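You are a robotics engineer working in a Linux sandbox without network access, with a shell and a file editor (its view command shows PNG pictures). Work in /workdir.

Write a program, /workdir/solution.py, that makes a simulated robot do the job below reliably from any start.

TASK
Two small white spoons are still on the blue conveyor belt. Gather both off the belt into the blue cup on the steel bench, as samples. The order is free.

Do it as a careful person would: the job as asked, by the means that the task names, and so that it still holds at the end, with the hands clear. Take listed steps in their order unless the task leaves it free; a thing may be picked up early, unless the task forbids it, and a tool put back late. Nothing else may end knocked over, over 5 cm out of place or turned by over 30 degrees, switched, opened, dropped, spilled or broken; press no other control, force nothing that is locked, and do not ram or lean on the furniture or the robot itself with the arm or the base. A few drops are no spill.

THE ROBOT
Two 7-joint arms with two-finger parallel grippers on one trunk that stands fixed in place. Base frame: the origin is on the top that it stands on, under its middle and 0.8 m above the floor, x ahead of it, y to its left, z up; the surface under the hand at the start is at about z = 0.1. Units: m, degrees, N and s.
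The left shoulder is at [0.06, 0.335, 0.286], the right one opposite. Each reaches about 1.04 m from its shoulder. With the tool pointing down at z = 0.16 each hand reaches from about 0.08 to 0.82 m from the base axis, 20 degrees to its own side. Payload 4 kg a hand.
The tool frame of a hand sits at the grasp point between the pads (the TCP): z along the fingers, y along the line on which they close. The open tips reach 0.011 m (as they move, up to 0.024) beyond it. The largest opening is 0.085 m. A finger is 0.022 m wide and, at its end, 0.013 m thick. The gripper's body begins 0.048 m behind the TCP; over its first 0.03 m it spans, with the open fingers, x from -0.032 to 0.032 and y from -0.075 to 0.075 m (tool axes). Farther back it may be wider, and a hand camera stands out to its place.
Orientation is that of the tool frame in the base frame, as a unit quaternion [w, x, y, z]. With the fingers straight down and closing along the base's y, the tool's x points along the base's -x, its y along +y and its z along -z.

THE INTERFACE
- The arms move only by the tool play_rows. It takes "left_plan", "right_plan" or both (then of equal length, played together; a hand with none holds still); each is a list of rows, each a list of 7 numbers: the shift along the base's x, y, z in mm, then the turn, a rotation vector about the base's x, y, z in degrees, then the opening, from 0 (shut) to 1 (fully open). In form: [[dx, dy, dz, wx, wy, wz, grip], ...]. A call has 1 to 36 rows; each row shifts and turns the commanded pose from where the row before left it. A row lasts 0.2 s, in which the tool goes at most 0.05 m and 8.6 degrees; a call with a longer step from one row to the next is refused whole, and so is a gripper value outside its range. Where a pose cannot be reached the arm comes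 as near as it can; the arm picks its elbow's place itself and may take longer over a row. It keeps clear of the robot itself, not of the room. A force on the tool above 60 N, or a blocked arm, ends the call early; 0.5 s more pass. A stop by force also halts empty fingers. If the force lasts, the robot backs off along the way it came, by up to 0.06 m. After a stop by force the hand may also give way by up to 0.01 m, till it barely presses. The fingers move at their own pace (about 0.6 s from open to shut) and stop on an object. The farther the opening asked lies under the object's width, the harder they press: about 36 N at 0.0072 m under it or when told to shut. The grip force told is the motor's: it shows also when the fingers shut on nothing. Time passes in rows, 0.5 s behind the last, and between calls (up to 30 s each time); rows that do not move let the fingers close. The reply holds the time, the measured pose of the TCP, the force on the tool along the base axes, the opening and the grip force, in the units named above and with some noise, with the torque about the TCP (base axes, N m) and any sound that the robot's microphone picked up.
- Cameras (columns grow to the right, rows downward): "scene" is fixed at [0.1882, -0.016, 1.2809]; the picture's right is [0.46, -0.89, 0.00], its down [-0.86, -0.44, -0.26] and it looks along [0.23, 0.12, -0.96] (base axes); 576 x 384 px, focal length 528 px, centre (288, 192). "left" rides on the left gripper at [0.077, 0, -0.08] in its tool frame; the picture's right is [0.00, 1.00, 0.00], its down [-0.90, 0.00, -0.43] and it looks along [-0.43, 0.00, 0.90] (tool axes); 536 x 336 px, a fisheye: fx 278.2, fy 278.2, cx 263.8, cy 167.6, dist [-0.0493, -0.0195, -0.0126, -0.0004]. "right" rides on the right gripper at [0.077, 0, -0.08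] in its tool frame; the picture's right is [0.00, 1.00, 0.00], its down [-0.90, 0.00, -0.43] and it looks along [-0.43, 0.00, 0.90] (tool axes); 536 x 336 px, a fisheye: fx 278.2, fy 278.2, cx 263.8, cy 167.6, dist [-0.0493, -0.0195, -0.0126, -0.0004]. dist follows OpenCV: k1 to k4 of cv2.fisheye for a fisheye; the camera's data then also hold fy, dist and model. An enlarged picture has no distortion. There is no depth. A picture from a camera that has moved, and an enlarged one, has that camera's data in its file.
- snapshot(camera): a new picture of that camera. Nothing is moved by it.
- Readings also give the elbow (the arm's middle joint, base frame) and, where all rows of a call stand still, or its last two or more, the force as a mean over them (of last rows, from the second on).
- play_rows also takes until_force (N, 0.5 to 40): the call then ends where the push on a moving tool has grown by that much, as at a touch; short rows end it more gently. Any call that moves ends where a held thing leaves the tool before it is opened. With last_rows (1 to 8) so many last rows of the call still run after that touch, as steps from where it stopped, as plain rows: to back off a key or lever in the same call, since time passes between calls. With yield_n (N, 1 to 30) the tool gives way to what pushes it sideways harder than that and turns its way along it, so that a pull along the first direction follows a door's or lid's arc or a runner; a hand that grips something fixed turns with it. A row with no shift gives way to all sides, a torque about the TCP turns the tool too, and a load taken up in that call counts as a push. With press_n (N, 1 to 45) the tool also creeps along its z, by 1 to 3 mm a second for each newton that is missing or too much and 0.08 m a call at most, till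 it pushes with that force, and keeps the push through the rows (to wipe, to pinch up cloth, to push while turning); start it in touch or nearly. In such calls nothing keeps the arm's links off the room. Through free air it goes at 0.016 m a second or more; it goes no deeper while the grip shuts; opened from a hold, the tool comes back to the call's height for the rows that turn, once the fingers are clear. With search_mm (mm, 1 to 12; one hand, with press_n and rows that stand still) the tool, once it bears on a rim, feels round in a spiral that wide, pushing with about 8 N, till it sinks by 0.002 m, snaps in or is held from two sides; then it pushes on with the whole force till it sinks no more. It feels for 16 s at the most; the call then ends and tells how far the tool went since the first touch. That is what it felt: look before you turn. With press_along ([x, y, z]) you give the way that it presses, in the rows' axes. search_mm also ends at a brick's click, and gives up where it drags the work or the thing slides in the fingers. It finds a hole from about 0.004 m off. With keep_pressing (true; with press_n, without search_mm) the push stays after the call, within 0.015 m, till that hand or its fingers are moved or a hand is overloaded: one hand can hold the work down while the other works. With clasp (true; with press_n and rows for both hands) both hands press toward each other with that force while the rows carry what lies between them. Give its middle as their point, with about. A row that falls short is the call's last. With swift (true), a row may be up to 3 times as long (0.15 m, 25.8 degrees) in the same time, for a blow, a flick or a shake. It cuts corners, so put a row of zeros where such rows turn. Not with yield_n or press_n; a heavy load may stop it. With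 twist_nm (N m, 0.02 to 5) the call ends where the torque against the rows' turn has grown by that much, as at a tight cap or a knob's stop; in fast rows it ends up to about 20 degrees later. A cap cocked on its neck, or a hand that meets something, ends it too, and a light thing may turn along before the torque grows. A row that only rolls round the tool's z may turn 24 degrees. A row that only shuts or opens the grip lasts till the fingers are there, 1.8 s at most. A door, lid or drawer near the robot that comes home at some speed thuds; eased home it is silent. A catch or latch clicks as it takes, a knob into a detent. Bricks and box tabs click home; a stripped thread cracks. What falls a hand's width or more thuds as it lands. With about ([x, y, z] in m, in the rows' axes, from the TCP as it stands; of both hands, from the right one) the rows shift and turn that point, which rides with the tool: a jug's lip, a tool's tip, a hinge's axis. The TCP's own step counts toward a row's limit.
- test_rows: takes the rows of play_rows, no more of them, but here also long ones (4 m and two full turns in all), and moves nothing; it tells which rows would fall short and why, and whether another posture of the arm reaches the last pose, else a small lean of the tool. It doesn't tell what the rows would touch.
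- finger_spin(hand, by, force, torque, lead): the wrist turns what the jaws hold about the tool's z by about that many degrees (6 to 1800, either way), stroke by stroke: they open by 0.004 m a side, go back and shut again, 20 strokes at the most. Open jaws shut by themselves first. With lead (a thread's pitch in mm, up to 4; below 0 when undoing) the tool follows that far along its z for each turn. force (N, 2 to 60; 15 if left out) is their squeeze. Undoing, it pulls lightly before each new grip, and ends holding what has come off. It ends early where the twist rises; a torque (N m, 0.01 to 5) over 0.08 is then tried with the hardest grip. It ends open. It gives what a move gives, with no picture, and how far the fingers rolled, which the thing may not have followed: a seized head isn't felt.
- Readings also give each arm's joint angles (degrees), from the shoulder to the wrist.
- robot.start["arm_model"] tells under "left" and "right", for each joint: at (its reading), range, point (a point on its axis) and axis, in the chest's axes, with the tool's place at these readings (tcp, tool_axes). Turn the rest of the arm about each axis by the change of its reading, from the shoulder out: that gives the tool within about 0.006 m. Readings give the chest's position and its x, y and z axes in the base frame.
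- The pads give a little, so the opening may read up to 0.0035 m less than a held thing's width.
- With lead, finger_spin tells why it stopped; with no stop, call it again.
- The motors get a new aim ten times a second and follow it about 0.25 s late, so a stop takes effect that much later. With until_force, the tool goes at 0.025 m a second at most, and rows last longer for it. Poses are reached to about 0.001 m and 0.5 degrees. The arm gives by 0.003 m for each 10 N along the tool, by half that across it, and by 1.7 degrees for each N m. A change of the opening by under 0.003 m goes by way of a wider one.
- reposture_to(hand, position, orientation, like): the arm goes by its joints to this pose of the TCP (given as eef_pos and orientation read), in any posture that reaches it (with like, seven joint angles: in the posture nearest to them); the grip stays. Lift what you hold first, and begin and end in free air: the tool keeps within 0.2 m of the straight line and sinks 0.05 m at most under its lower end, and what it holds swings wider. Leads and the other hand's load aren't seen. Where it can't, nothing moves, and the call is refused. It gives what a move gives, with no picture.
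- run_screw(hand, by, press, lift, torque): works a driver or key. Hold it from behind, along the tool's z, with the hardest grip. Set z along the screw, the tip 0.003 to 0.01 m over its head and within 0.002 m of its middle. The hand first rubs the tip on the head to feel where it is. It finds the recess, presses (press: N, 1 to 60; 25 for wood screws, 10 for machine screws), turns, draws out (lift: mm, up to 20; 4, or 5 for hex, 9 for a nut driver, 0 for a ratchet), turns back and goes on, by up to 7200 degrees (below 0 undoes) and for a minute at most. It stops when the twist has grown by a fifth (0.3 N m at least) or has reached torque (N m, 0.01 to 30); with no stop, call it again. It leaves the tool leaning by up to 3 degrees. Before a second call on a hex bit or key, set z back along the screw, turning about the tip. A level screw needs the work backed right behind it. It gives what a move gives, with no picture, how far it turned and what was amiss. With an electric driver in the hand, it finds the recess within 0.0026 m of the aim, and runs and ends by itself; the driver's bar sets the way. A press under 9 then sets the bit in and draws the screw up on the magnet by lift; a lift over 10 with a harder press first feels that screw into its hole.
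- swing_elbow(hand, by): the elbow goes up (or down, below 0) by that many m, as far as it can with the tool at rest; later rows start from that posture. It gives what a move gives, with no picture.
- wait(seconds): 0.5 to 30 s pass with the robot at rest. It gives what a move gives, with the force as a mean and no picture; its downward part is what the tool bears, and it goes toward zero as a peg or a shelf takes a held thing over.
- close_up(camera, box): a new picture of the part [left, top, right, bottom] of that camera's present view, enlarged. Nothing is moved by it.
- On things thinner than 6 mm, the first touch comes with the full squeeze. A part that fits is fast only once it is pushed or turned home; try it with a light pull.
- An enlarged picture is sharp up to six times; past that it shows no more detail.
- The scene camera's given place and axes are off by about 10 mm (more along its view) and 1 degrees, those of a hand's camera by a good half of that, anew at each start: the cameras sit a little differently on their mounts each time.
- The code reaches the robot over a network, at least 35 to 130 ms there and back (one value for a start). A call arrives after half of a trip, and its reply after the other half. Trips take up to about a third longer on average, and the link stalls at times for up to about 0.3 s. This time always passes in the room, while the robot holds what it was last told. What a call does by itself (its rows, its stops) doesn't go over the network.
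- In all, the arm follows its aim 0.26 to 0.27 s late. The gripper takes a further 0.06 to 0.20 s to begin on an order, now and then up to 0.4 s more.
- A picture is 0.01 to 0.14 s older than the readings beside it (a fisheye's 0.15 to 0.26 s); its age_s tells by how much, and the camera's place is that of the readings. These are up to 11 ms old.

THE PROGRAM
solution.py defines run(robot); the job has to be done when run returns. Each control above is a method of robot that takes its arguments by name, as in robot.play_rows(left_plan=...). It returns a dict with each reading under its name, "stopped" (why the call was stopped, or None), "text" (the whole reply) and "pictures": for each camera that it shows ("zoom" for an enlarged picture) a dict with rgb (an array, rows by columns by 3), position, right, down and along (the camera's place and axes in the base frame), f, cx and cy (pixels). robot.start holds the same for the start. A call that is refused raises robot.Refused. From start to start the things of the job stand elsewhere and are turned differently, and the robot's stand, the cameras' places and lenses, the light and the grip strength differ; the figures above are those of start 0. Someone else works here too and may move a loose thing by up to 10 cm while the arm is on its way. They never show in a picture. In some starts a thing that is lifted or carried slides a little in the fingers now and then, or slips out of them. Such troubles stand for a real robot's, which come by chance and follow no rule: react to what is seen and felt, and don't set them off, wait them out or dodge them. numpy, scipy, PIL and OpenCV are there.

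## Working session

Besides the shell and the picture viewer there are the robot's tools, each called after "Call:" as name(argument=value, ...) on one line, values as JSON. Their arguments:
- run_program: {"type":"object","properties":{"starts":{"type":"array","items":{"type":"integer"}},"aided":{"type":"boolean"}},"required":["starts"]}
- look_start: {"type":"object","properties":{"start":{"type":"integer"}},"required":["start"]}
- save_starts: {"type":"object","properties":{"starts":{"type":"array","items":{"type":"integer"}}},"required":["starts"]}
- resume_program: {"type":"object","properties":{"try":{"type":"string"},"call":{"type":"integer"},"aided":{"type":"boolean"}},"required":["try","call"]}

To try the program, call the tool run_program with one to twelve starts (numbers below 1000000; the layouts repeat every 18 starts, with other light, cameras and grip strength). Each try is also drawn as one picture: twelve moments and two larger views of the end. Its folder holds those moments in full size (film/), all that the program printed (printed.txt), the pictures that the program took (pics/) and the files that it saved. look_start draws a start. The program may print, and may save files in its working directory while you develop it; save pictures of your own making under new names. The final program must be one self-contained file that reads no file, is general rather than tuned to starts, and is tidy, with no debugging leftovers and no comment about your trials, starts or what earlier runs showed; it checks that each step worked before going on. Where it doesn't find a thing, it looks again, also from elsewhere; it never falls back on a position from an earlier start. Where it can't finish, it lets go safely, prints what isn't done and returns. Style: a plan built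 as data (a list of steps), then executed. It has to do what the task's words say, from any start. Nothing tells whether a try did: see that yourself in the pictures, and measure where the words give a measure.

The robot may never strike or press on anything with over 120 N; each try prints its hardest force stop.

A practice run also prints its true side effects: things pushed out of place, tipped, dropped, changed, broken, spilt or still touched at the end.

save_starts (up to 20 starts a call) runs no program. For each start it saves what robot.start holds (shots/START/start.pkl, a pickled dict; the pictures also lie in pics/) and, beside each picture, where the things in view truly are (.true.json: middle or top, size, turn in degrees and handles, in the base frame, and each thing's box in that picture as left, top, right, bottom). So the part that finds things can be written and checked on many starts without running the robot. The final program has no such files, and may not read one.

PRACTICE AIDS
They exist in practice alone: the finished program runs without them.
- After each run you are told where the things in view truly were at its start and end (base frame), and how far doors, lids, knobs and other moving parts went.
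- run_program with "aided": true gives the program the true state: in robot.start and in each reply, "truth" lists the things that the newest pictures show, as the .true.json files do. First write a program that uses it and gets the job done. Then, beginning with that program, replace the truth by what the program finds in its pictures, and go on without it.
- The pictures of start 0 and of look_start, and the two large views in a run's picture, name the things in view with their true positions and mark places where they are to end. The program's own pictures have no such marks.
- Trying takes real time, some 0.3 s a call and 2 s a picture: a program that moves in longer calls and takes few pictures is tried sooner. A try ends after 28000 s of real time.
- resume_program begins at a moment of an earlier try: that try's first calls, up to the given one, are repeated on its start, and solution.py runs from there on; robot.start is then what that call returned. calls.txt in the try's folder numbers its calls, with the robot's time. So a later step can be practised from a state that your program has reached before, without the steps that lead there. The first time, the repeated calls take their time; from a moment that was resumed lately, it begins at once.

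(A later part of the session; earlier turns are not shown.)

View /workdir/runs/044_start154/film.png

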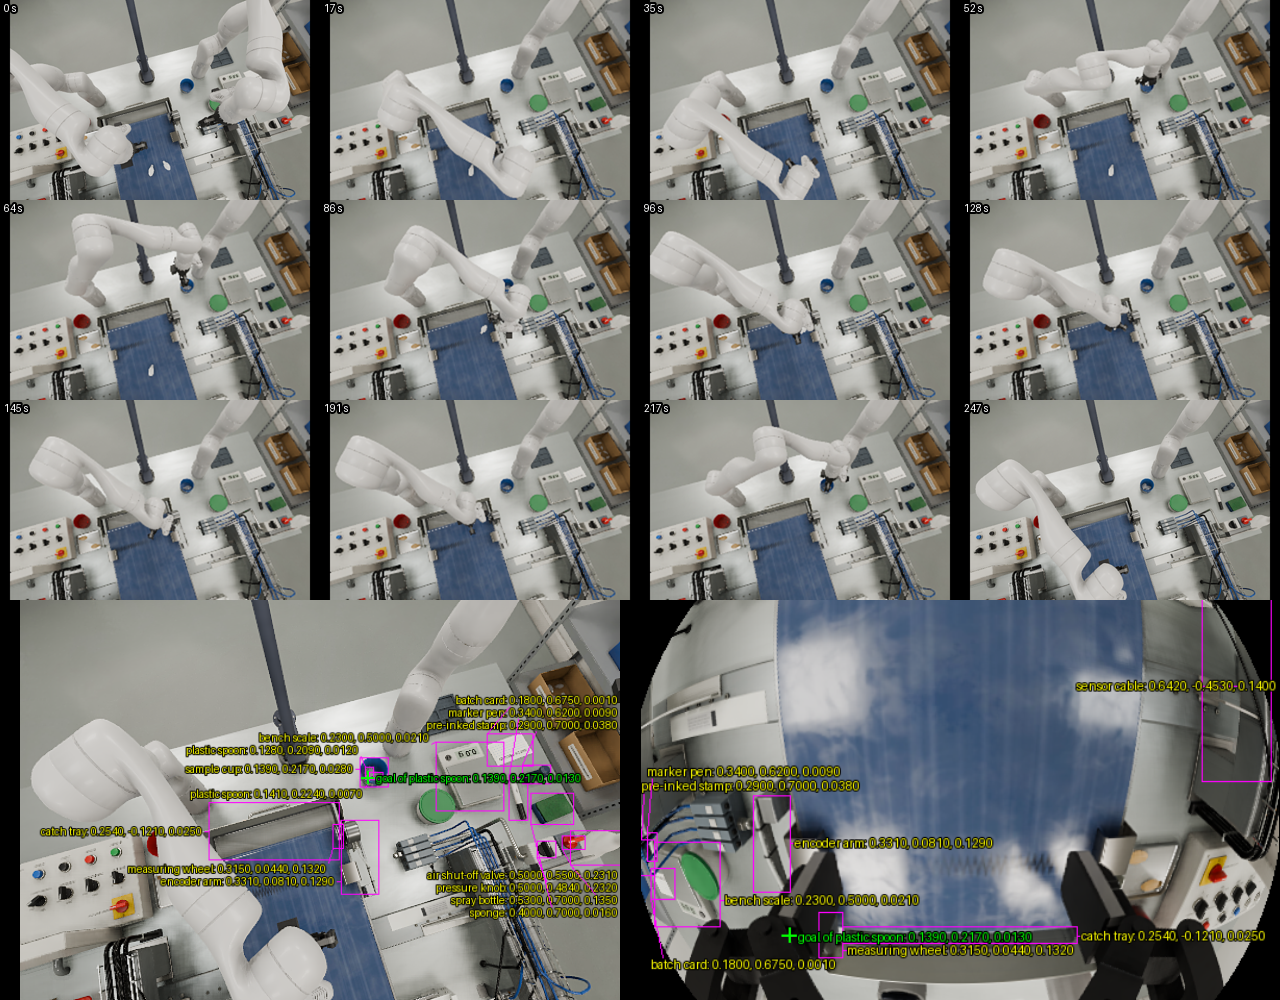

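Call:
run_program(starts=[165,166,167,168,169,170])

```text
start 165: the program ran to its end; ended at 113 s after 84 calls; force stops 0; side effects: none; picture: runs/045_start165/film.png
truly, at the start (base frame, m): plastic spoon middle [0.588, -0.038, 0.103], turned 22.0 degrees; sample cup middle [0.167, 0.193, 0.028], turned -158.0 degrees; plastic spoon middle [0.675, -0.197, 0.103], turned -46.0 degrees; encoder arm middle [0.381, 0.081, 0.129], turned to -0.0 degrees (shut 0.0, open 100.0); measuring wheel middle [0.365, 0.044, 0.132], turned to -0.0 degrees (shut 0.0, open 360.0); tub lid middle [0.35, 0.355, 0.056], turned -90.0 degrees; pressure knob middle [0.55, 0.484, 0.232], turned to 180.0 degrees (shut 0.0, open 180.0); batch tub middle [0.35, 0.355, 0.029], turned -90.0 degrees; catch tray middle [0.304, -0.121, 0.025], turned -90.0 degrees; scorched spoon middle [0.379, -0.395, 0.007], turned -93.0 degrees; air shut-off valve middle [0.55, 0.55, 0.231], turned to 90.0 degrees (shut 0.0, open 90.0); inspection dish middle [0.345, -0.425, 0.008], turned -90.0 degrees; sensor cable middle [0.692, -0.453, 0.14]; condensate cup middle [0.55, 0.489, 0.035], turned -90.0 degrees; scorched spoon middle [0.314, -0.456, 0.007], turned 86.0 degrees; tare key middle [0.212, 0.457, 0.036], slid to -0.0 (shut 0.0, open 0.002)
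truly, at the end (base frame, m): plastic spoon middle [0.174, 0.19, 0.007], turned -2.0 degrees; sample cup middle [0.167, 0.193, 0.028], turned -158.0 degrees; plastic spoon middle [0.17, 0.189, 0.014], turned -80.0 degrees; measuring wheel middle [0.365, 0.044, 0.132], turned to -0.0 degrees (shut 0.0, open 360.0); air shut-off valve middle [0.55, 0.55, 0.231], turned to 90.0 degrees (shut 0.0, open 90.0); encoder arm middle [0.381, 0.081, 0.129], turned to -0.0 degrees (shut 0.0, open 100.0); pressure knob middle [0.55, 0.484, 0.232], turned to 180.0 degrees (shut 0.0, open 180.0); spray bottle trigger middle [0.568, 0.734, 0.225], turned to -0.0 degrees (shut 0.0, open 20.0); catch tray middle [0.304, -0.121, 0.025], turned -90.0 degrees; sensor cable middle [0.692, -0.453, 0.14]; pre-inked stamp middle [0.34, 0.7, 0.038], turned -90.0 degrees; bench scale middle [0.28, 0.5, 0.021], turned -90.0 degrees; marker pen middle [0.39, 0.62, 0.009], turned -10.0 degrees; batch card middle [0.23, 0.675, 0.001], turned -86.0 degrees; tare key middle [0.212, 0.457, 0.036], slid to -0.0 (shut 0.0, open 0.002); spray bottle middle [0.58, 0.7, 0.135], turned -70.0 degrees
truly, parts that move: encoder arm turns from 0 (shut) to 100 (open) degrees: -0 at the start, -0 to -0 on the way, -0 at the end; measuring wheel turns from 0 (shut) to 360 (open) degrees: -0 at the start, -0 to -0 on the way, -0 at the end; pressure knob turns from 0 (shut) to 180 (open) degrees: 180 at the start, 180 to 180 on the way, 180 at the end; air shut-off valve turns from 0 (shut) to 90 (open) degrees: 90 at the start, 90 to 90 on the way, 90 at the end; tare key slides from 0 (shut) to 2 (open) mm: -0 at the start, -0 to -0 on the way, -0 at the end; spray bottle trigger turns from 0 (shut) to 20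 (open) degrees: -0 at the start, -0 to -0 on the way, -0 at the end; front pusher slides from 0 (shut) to 60 (open) mm: 0 at the start, 0 to 0 on the way, 0 at the end
Both spoons are in the cup and the belt is clear.

start 166: the program ran to its end; ended at 122 s after 97 calls; force stops 0; side effects: none; picture: runs/045_start166/film.png
truly, at the start (base frame, m): plastic spoon middle [0.538, -0.038, 0.103], turned 22.0 degrees; sample cup middle [0.139, 0.196, 0.028], turned 78.0 degrees; plastic spoon middle [0.511, -0.168, 0.103], turned 79.0 degrees; encoder arm middle [0.331, 0.081, 0.129], turned to -0.0 degrees (shut 0.0, open 100.0); measuring wheel middle [0.315, 0.044, 0.132], turned to -0.0 degrees (shut 0.0, open 360.0); sensor cable middle [0.642, -0.453, 0.14]; pressure knob middle [0.5, 0.484, 0.232], turned to 180.0 degrees (shut 0.0, open 180.0); tub lid middle [0.3, 0.355, 0.056], turned -90.0 degrees; scorched spoon middle [0.329, -0.395, 0.007], turned -93.0 degrees; batch tub middle [0.3, 0.355, 0.029], turned -90.0 degrees; catch tray middle [0.254, -0.121, 0.025], turned -90.0 degrees; inspection dish middle [0.295, -0.425, 0.008], turned -90.0 degrees; main switch middle [0.321, -0.555, 0.082], turned to 90.0 degrees (shut 0.0, open 90.0); air shut-off valve middle [0.5, 0.55, 0.231], turned to 90.0 degrees (shut 0.0, open 90.0); air hose middle [0.771, 0.325, 0.151]; valve cable middle [0.733, 0.33, 0.088]
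truly, at the end (base frame, m): plastic spoon middle [0.141, 0.197, 0.007], turned -66.0 degrees; sample cup middle [0.138, 0.197, 0.028], turned 79.0 degrees; plastic spoon middle [0.134, 0.215, 0.014], turned 14.0 degrees; air shut-off valve middle [0.5, 0.55, 0.231], turned to 90.0 degrees (shut 0.0, open 90.0); pressure knob middle [0.5, 0.484, 0.232], turned to 180.0 degrees (shut 0.0, open 180.0); measuring wheel middle [0.315, 0.044, 0.132], turned to -0.0 degrees (shut 0.0, open 360.0); encoder arm middle [0.331, 0.081, 0.129], turned to -0.0 degrees (shut 0.0, open 100.0); catch tray middle [0.254, -0.121, 0.025], turned -90.0 degrees; sensor cable middle [0.642, -0.453, 0.14]; pre-inked stamp middle [0.29, 0.7, 0.038], turned -90.0 degrees; spray bottle middle [0.53, 0.7, 0.135], turned -70.0 degrees; marker pen middle [0.34, 0.62, 0.009], turned -10.0 degrees; sponge middle [0.4, 0.7, 0.016]; bench scale middle [0.23, 0.5, 0.021], turned -90.0 degrees; batch card middle [0.18, 0.675, 0.001], turned -86.0 degrees; tare key middle [0.162, 0.457, 0.036], slid to -0.0 (shut 0.0, open 0.002)
truly, parts that move: encoder arm turns from 0 (shut) to 100 (open) degrees: -0 at the start, -0 to -0 on the way, -0 at the end; measuring wheel turns from 0 (shut) to 360 (open) degrees: -0 at the start, -0 to -0 on the way, -0 at the end; pressure knob turns from 0 (shut) to 180 (open) degrees: 180 at the start, 180 to 180 on the way, 180 at the end; main switch turns from 0 (shut) to 90 (open) degrees: 90 at the start, 90 to 90 on the way, 90 at the end; air shut-off valve turns from 0 (shut) to 90 (open) degrees: 90 at the start, 90 to 90 on the way, 90 at the end; tare key slides from 0 (shut) to 2 (open) mm: -0 at the start, -0 to -0 on the way, -0 at the end; front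 pusher slides from 0 (shut) to 60 (open) mm: 0 at the start, 0 to 0 on the way, 0 at the end
put spoon 1 in the cup: the spoon is no longer where it was
Both spoons are in the cup and the belt is clear.

start 167: the program ran to its end; ended at 145 s after 101 calls; force stops 0; side effects: none; picture: runs/045_start167/film.png
truly, at the start (base frame, m): plastic spoon middle [0.588, -0.388, 0.103], turned 22.0 degrees; sample cup middle [0.109, -0.061, 0.028], turned -7.0 degrees; plastic spoon middle [0.687, -0.468, 0.103], turned -14.0 degrees; pressure knob middle [0.55, 0.134, 0.232], turned to 180.0 degrees (shut 0.0, open 180.0); air shut-off valve middle [0.55, 0.2, 0.231], turned to 90.0 degrees (shut 0.0, open 90.0); scorched spoon middle [0.379, -0.745, 0.007], turned -93.0 degrees; catch tray middle [0.304, -0.471, 0.025], turned -90.0 degrees; measuring wheel middle [0.365, -0.306, 0.132], turned to -0.0 degrees (shut 0.0, open 360.0); tub lid middle [0.35, 0.005, 0.056], turned -90.0 degrees; sensor cable middle [0.692, -0.803, 0.14]; inspection dish middle [0.345, -0.775, 0.008], turned -90.0 degrees; encoder arm middle [0.381, -0.268, 0.129], turned to -0.0 degrees (shut 0.0, open 100.0); scorched spoon middle [0.314, -0.806, 0.007], turned 86.0 degrees; batch tub middle [0.35, 0.005, 0.029], turned -90.0 degrees; main switch middle [0.371, -0.905, 0.082], turned to 90.0 degrees (shut 0.0, open 90.0); condensate cup middle [0.55, 0.139, 0.035], turned -90.0 degrees
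truly, at the end (base frame, m): plastic spoon middle [0.113, -0.053, 0.014], turned 22.0 degrees; sample cup middle [0.109, -0.061, 0.028], turned -7.0 degrees; plastic spoon middle [0.112, -0.057, 0.007], turned 92.0 degrees; measuring wheel middle [0.365, -0.306, 0.132], turned to -0.0 degrees (shut 0.0, open 360.0); encoder arm middle [0.381, -0.268, 0.129], turned to -0.0 degrees (shut 0.0, open 100.0); catch tray middle [0.304, -0.471, 0.025], turned -90.0 degrees; sensor cable middle [0.692, -0.803, 0.14]; spray bottle trigger middle [0.567, 0.384, 0.225], turned to -0.0 degrees (shut 0.0, open 20.0)
truly, parts that move: pressure knob turns from 0 (shut) to 180 (open) degrees: 180 at the start, 180 to 180 on the way, 180 at the end; air shut-off valve turns from 0 (shut) to 90 (open) degrees: 90 at the start, 90 to 90 on the way, 90 at the end; measuring wheel turns from 0 (shut) to 360 (open) degrees: -0 at the start, -0 to -0 on the way, -0 at the end; encoder arm turns from 0 (shut) to 100 (open) degrees: -0 at the start, -0 to -0 on the way, -0 at the end; main switch turns from 0 (shut) to 90 (open) degrees: 90 at the start, 90 to 90 on the way, 90 at the end; speed dial turns from 0 (shut) to 120 (open) degrees: 0 at the start, 0 to 0 on the way, 0 at the end; spray bottle trigger turns from 0 (shut) to 20 (open) degrees: -0 at the start, -0 to -0 on the way, -0 at the end; start button slides from 0 (shut) to 4 (open) mm: -0 at the start, -0 to -0 on the way, -0 at the end
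put spoon 1 in the cup: the spoon is no longer where it was
Both spoons are in the cup and the belt is clear.

start 168: the program ran to its end; ended at 151 s after 99 calls; force stops 0; side effects: none; picture: runs/045_start168/film.png
truly, at the start (base frame, m): plastic spoon middle [0.538, -0.038, 0.103], turned 22.0 degrees; sample cup middle [0.049, 0.209, 0.028], turned -163.0 degrees; plastic spoon middle [0.501, -0.252, 0.103], turned -67.0 degrees; encoder arm middle [0.331, 0.081, 0.129], turned to -0.0 degrees (shut 0.0, open 100.0); measuring wheel middle [0.315, 0.044, 0.132], turned to -0.0 degrees (shut 0.0, open 360.0); sensor cable middle [0.642, -0.453, 0.14]; pressure knob middle [0.5, 0.484, 0.232], turned to 180.0 degrees (shut 0.0, open 180.0); scorched spoon middle [0.329, -0.395, 0.007], turned -93.0 degrees; tub lid middle [0.3, 0.355, 0.056], turned -90.0 degrees; catch tray middle [0.254, -0.121, 0.025], turned -90.0 degrees; air shut-off valve middle [0.5, 0.55, 0.231], turned to 90.0 degrees (shut 0.0, open 90.0); inspection dish middle [0.295, -0.425, 0.008], turned -90.0 degrees; batch tub middle [0.3, 0.355, 0.029], turned -90.0 degrees; main switch middle [0.321, -0.555, 0.082], turned to 90.0 degrees (shut 0.0, open 90.0); sensor cable middle [0.805, -0.463, 0.14]; scorched spoon middle [0.264, -0.456, 0.007], turned 86.0 degrees
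truly, at the end (base frame, m): plastic spoon middle [0.056, 0.206, 0.012], turned 149.0 degrees; sample cup middle [0.049, 0.209, 0.028], turned -163.0 degrees; plastic spoon middle [0.043, 0.209, 0.008], turned 55.0 degrees; air shut-off valve middle [0.5, 0.55, 0.231], turned to 90.0 degrees (shut 0.0, open 90.0); pressure knob middle [0.5, 0.484, 0.232], turned to 180.0 degrees (shut 0.0, open 180.0); spray bottle trigger middle [0.518, 0.734, 0.225], turned to -0.0 degrees (shut 0.0, open 20.0); measuring wheel middle [0.315, 0.044, 0.132], turned to -0.0 degrees (shut 0.0, open 360.0); encoder arm middle [0.331, 0.081, 0.129], turned to -0.0 degrees (shut 0.0, open 100.0); catch tray middle [0.254, -0.121, 0.025], turned -90.0 degrees; sensor cable middle [0.642, -0.453, 0.14]; pre-inked stamp middle [0.29, 0.7, 0.038], turned -90.0 degrees; spray bottle middle [0.53, 0.7, 0.135], turned -70.0 degrees; marker pen middle [0.34, 0.62, 0.009], turned -10.0 degrees; sponge middle [0.4, 0.7, 0.016]; bench scale middle [0.23, 0.5, 0.021], turned -90.0 degrees; batch card middle [0.18, 0.675, 0.001], turned -86.0 degrees
truly, parts that move: encoder arm turns from 0 (shut) to 100 (open) degrees: -0 at the start, -0 to -0 on the way, -0 at the end; measuring wheel turns from 0 (shut) to 360 (open) degrees: -0 at the start, -0 to -0 on the way, -0 at the end; pressure knob turns from 0 (shut) to 180 (open) degrees: 180 at the start, 180 to 180 on the way, 180 at the end; air shut-off valve turns from 0 (shut) to 90 (open) degrees: 90 at the start, 90 to 90 on the way, 90 at the end; main switch turns from 0 (shut) to 90 (open) degrees: 90 at the start, 90 to 90 on the way, 90 at the end; spray bottle trigger turns from 0 (shut) to 20 (open) degrees: -0 at the start, -0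 to -0 on the way, -0 at the end; front pusher slides from 0 (shut) to 60 (open) mm: 0 at the start, 0 to 0 on the way, 0 at the end; tare key slides from 0 (shut) to 2 (open) mm: -0 at the start, -0 to -0 on the way, -0 at the end
put spoon 1 in the cup: the spoon is no longer where it was
Both spoons are in the cup and the belt is clear.

start 169: the program ran to its end; ended at 118 s after 83 calls; force stops 0; side effects: none; picture: runs/045_start169/film.png
truly, at the start (base frame, m): plastic spoon middle [0.587, -0.388, 0.103], turned 22.0 degrees; sample cup middle [0.202, -0.032, 0.028], turned -161.0 degrees; plastic spoon middle [0.567, -0.537, 0.103], turned -73.0 degrees; pressure knob middle [0.55, 0.134, 0.232], turned to 180.0 degrees (shut 0.0, open 180.0); air shut-off valve middle [0.55, 0.2, 0.231], turned to 90.0 degrees (shut 0.0, open 90.0); encoder arm middle [0.381, -0.269, 0.129], turned to -0.0 degrees (shut 0.0, open 100.0); measuring wheel middle [0.365, -0.306, 0.132], turned to -0.0 degrees (shut 0.0, open 360.0); tub lid middle [0.35, 0.005, 0.056], turned -90.0 degrees; catch tray middle [0.304, -0.471, 0.025], turned -90.0 degrees; batch tub middle [0.35, 0.005, 0.029], turned -90.0 degrees; scorched spoon middle [0.379, -0.745, 0.007], turned -93.0 degrees; sensor cable middle [0.692, -0.803, 0.14]; condensate cup middle [0.55, 0.139, 0.035], turned -90.0 degrees; inspection dish middle [0.345, -0.775, 0.008], turned -90.0 degrees; air hose middle [0.821, -0.025, 0.151]
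truly, at the end (base frame, m): plastic spoon middle [0.199, -0.035, 0.007], turned 12.0 degrees; sample cup middle [0.202, -0.032, 0.028], turned -161.0 degrees; plastic spoon middle [0.219, -0.032, 0.01], turned -88.0 degrees; measuring wheel middle [0.365, -0.306, 0.132], turned to -0.0 degrees (shut 0.0, open 360.0); encoder arm middle [0.381, -0.269, 0.129], turned to -0.0 degrees (shut 0.0, open 100.0); catch tray middle [0.304, -0.471, 0.025], turned -90.0 degrees; sensor cable middle [0.692, -0.803, 0.14]; spray bottle trigger middle [0.568, 0.384, 0.225], turned to -0.0 degrees (shut 0.0, open 20.0)
truly, parts that move: pressure knob turns from 0 (shut) to 180 (open) degrees: 180 at the start, 180 to 180 on the way, 180 at the end; air shut-off valve turns from 0 (shut) to 90 (open) degrees: 90 at the start, 90 to 90 on the way, 90 at the end; encoder arm turns from 0 (shut) to 100 (open) degrees: -0 at the start, -0 to -0 on the way, -0 at the end; measuring wheel turns from 0 (shut) to 360 (open) degrees: -0 at the start, -0 to -0 on the way, -0 at the end; spray bottle trigger turns from 0 (shut) to 20 (open) degrees: -0 at the start, -0 to -0 on the way, -0 at the end; main switch turns from 0 (shut) to 90 (open) degrees: 90 at the start, 90 to 90 on the way, 90 at the end; front pusher slides from 0 (shut) to 60 (open) mm: 0 at the start, 0 to 0 on the way, 0 at the end; tare key slides from 0 (shut) to 2 (open) mm: -0 at the start, -0 to -0 on the way, -0 at the end
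Both spoons are in the cup and the belt is clear.

start 170: the program ran to its end; ended at 197 s after 148 calls; force stops 0; side effects: none; picture: runs/045_start170/film.png
truly, at the start (base frame, m): plastic spoon middle [0.587, -0.388, 0.103], turned 22.0 degrees; sample cup middle [0.159, -0.013, 0.028], turned 175.0 degrees; plastic spoon middle [0.571, -0.483, 0.103], turned 139.0 degrees; pressure knob middle [0.55, 0.134, 0.232], turned to 180.0 degrees (shut 0.0, open 180.0); air shut-off valve middle [0.55, 0.2, 0.231], turned to 90.0 degrees (shut 0.0, open 90.0); measuring wheel middle [0.365, -0.306, 0.132], turned to -0.0 degrees (shut 0.0, open 360.0); encoder arm middle [0.381, -0.269, 0.129], turned to -0.0 degrees (shut 0.0, open 100.0); air hose middle [0.821, -0.025, 0.151]; tub lid middle [0.35, 0.005, 0.056], turned -90.0 degrees; condensate cup middle [0.55, 0.139, 0.035], turned -90.0 degrees; valve cable middle [0.783, -0.02, 0.088]; catch tray middle [0.304, -0.471, 0.025], turned -90.0 degrees; batch tub middle [0.35, 0.005, 0.029], turned -90.0 degrees; air hose middle [0.848, 0.114, 0.145]; sensor cable middle [0.861, -0.086, 0.125]; front pusher middle [0.85, -0.132, 0.072], slid to 0.0 (shut 0.0, open 0.06)
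truly, at the end (base frame, m): plastic spoon middle [0.16, -0.013, 0.007], turned 0.0 degrees; sample cup middle [0.159, -0.013, 0.028], turned 175.0 degrees; plastic spoon middle [0.166, -0.013, 0.014], turned -170.0 degrees; measuring wheel middle [0.365, -0.306, 0.132], turned to -0.0 degrees (shut 0.0, open 360.0); encoder arm middle [0.381, -0.269, 0.129], turned to -0.0 degrees (shut 0.0, open 100.0); catch tray middle [0.304, -0.471, 0.025], turned -90.0 degrees; sensor cable middle [0.692, -0.803, 0.14]; spray bottle trigger middle [0.568, 0.384, 0.225], turned to -0.0 degrees (shut 0.0, open 20.0)
truly, parts that move: pressure knob turns from 0 (shut) to 180 (open) degrees: 180 at the start, 180 to 180 on the way, 180 at the end; air shut-off valve turns from 0 (shut) to 90 (open) degrees: 90 at the start, 90 to 90 on the way, 90 at the end; measuring wheel turns from 0 (shut) to 360 (open) degrees: -0 at the start, -0 to -0 on the way, -0 at the end; encoder arm turns from 0 (shut) to 100 (open) degrees: -0 at the start, -0 to -0 on the way, -0 at the end; front pusher slides from 0 (shut) to 60 (open) mm: 0 at the start, 0 to 0 on the way, 0 at the end; spray bottle trigger turns from 0 (shut) to 20 (open) degrees: -0 at the start, -0 to -0 on the way, -0 at the end; main switch turns from 0 (shut) to 90 (open) degrees: 90 at the start, 90 to 90 on the way, 90 at the end; tare key slides from 0 (shut) to 2 (open) mm: -0 at the start, -0 to -0 on the way, -0 at the end
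put spoon 1 in the cup: the spoon slipped out of the fingers
put spoon 2 in the cup: the spoon slipped out of the fingers
put spoon 2 in the cup: the spoon slipped out of the fingers
Both spoons are in the cup and the belt is clear.
```

```bash
cd /workdir; for d in runs/044_* runs/045_*; do cmp -s $d/solution.py solution.py || echo "differs $d"; done; cat runs/04[45]_*/printed.txt | sed 's/put spoon . in the cup: //' | sort | uniq -c; echo "tries with slips: $(grep -l slipped runs/04[45]_*/printed.txt | wc -l)"; grep -n "^import\|^from" solution.py; grep -nic "practice\|trial\|debug\|truth\|pickle" solution.py
```

```text
     18 Both spoons are in the cup and the belt is clear.
      5 the spoon is no longer where it was
      9 the spoon slipped out of the fingers
tries with slips: 6
5:from collections import namedtuple
6:from functools import cached_property
7:from itertools import product
9:import cv2
10:import numpy as np
11:from scipy.optimize import least_squares
12:from scipy.spatial.transform import Rotation
0
```

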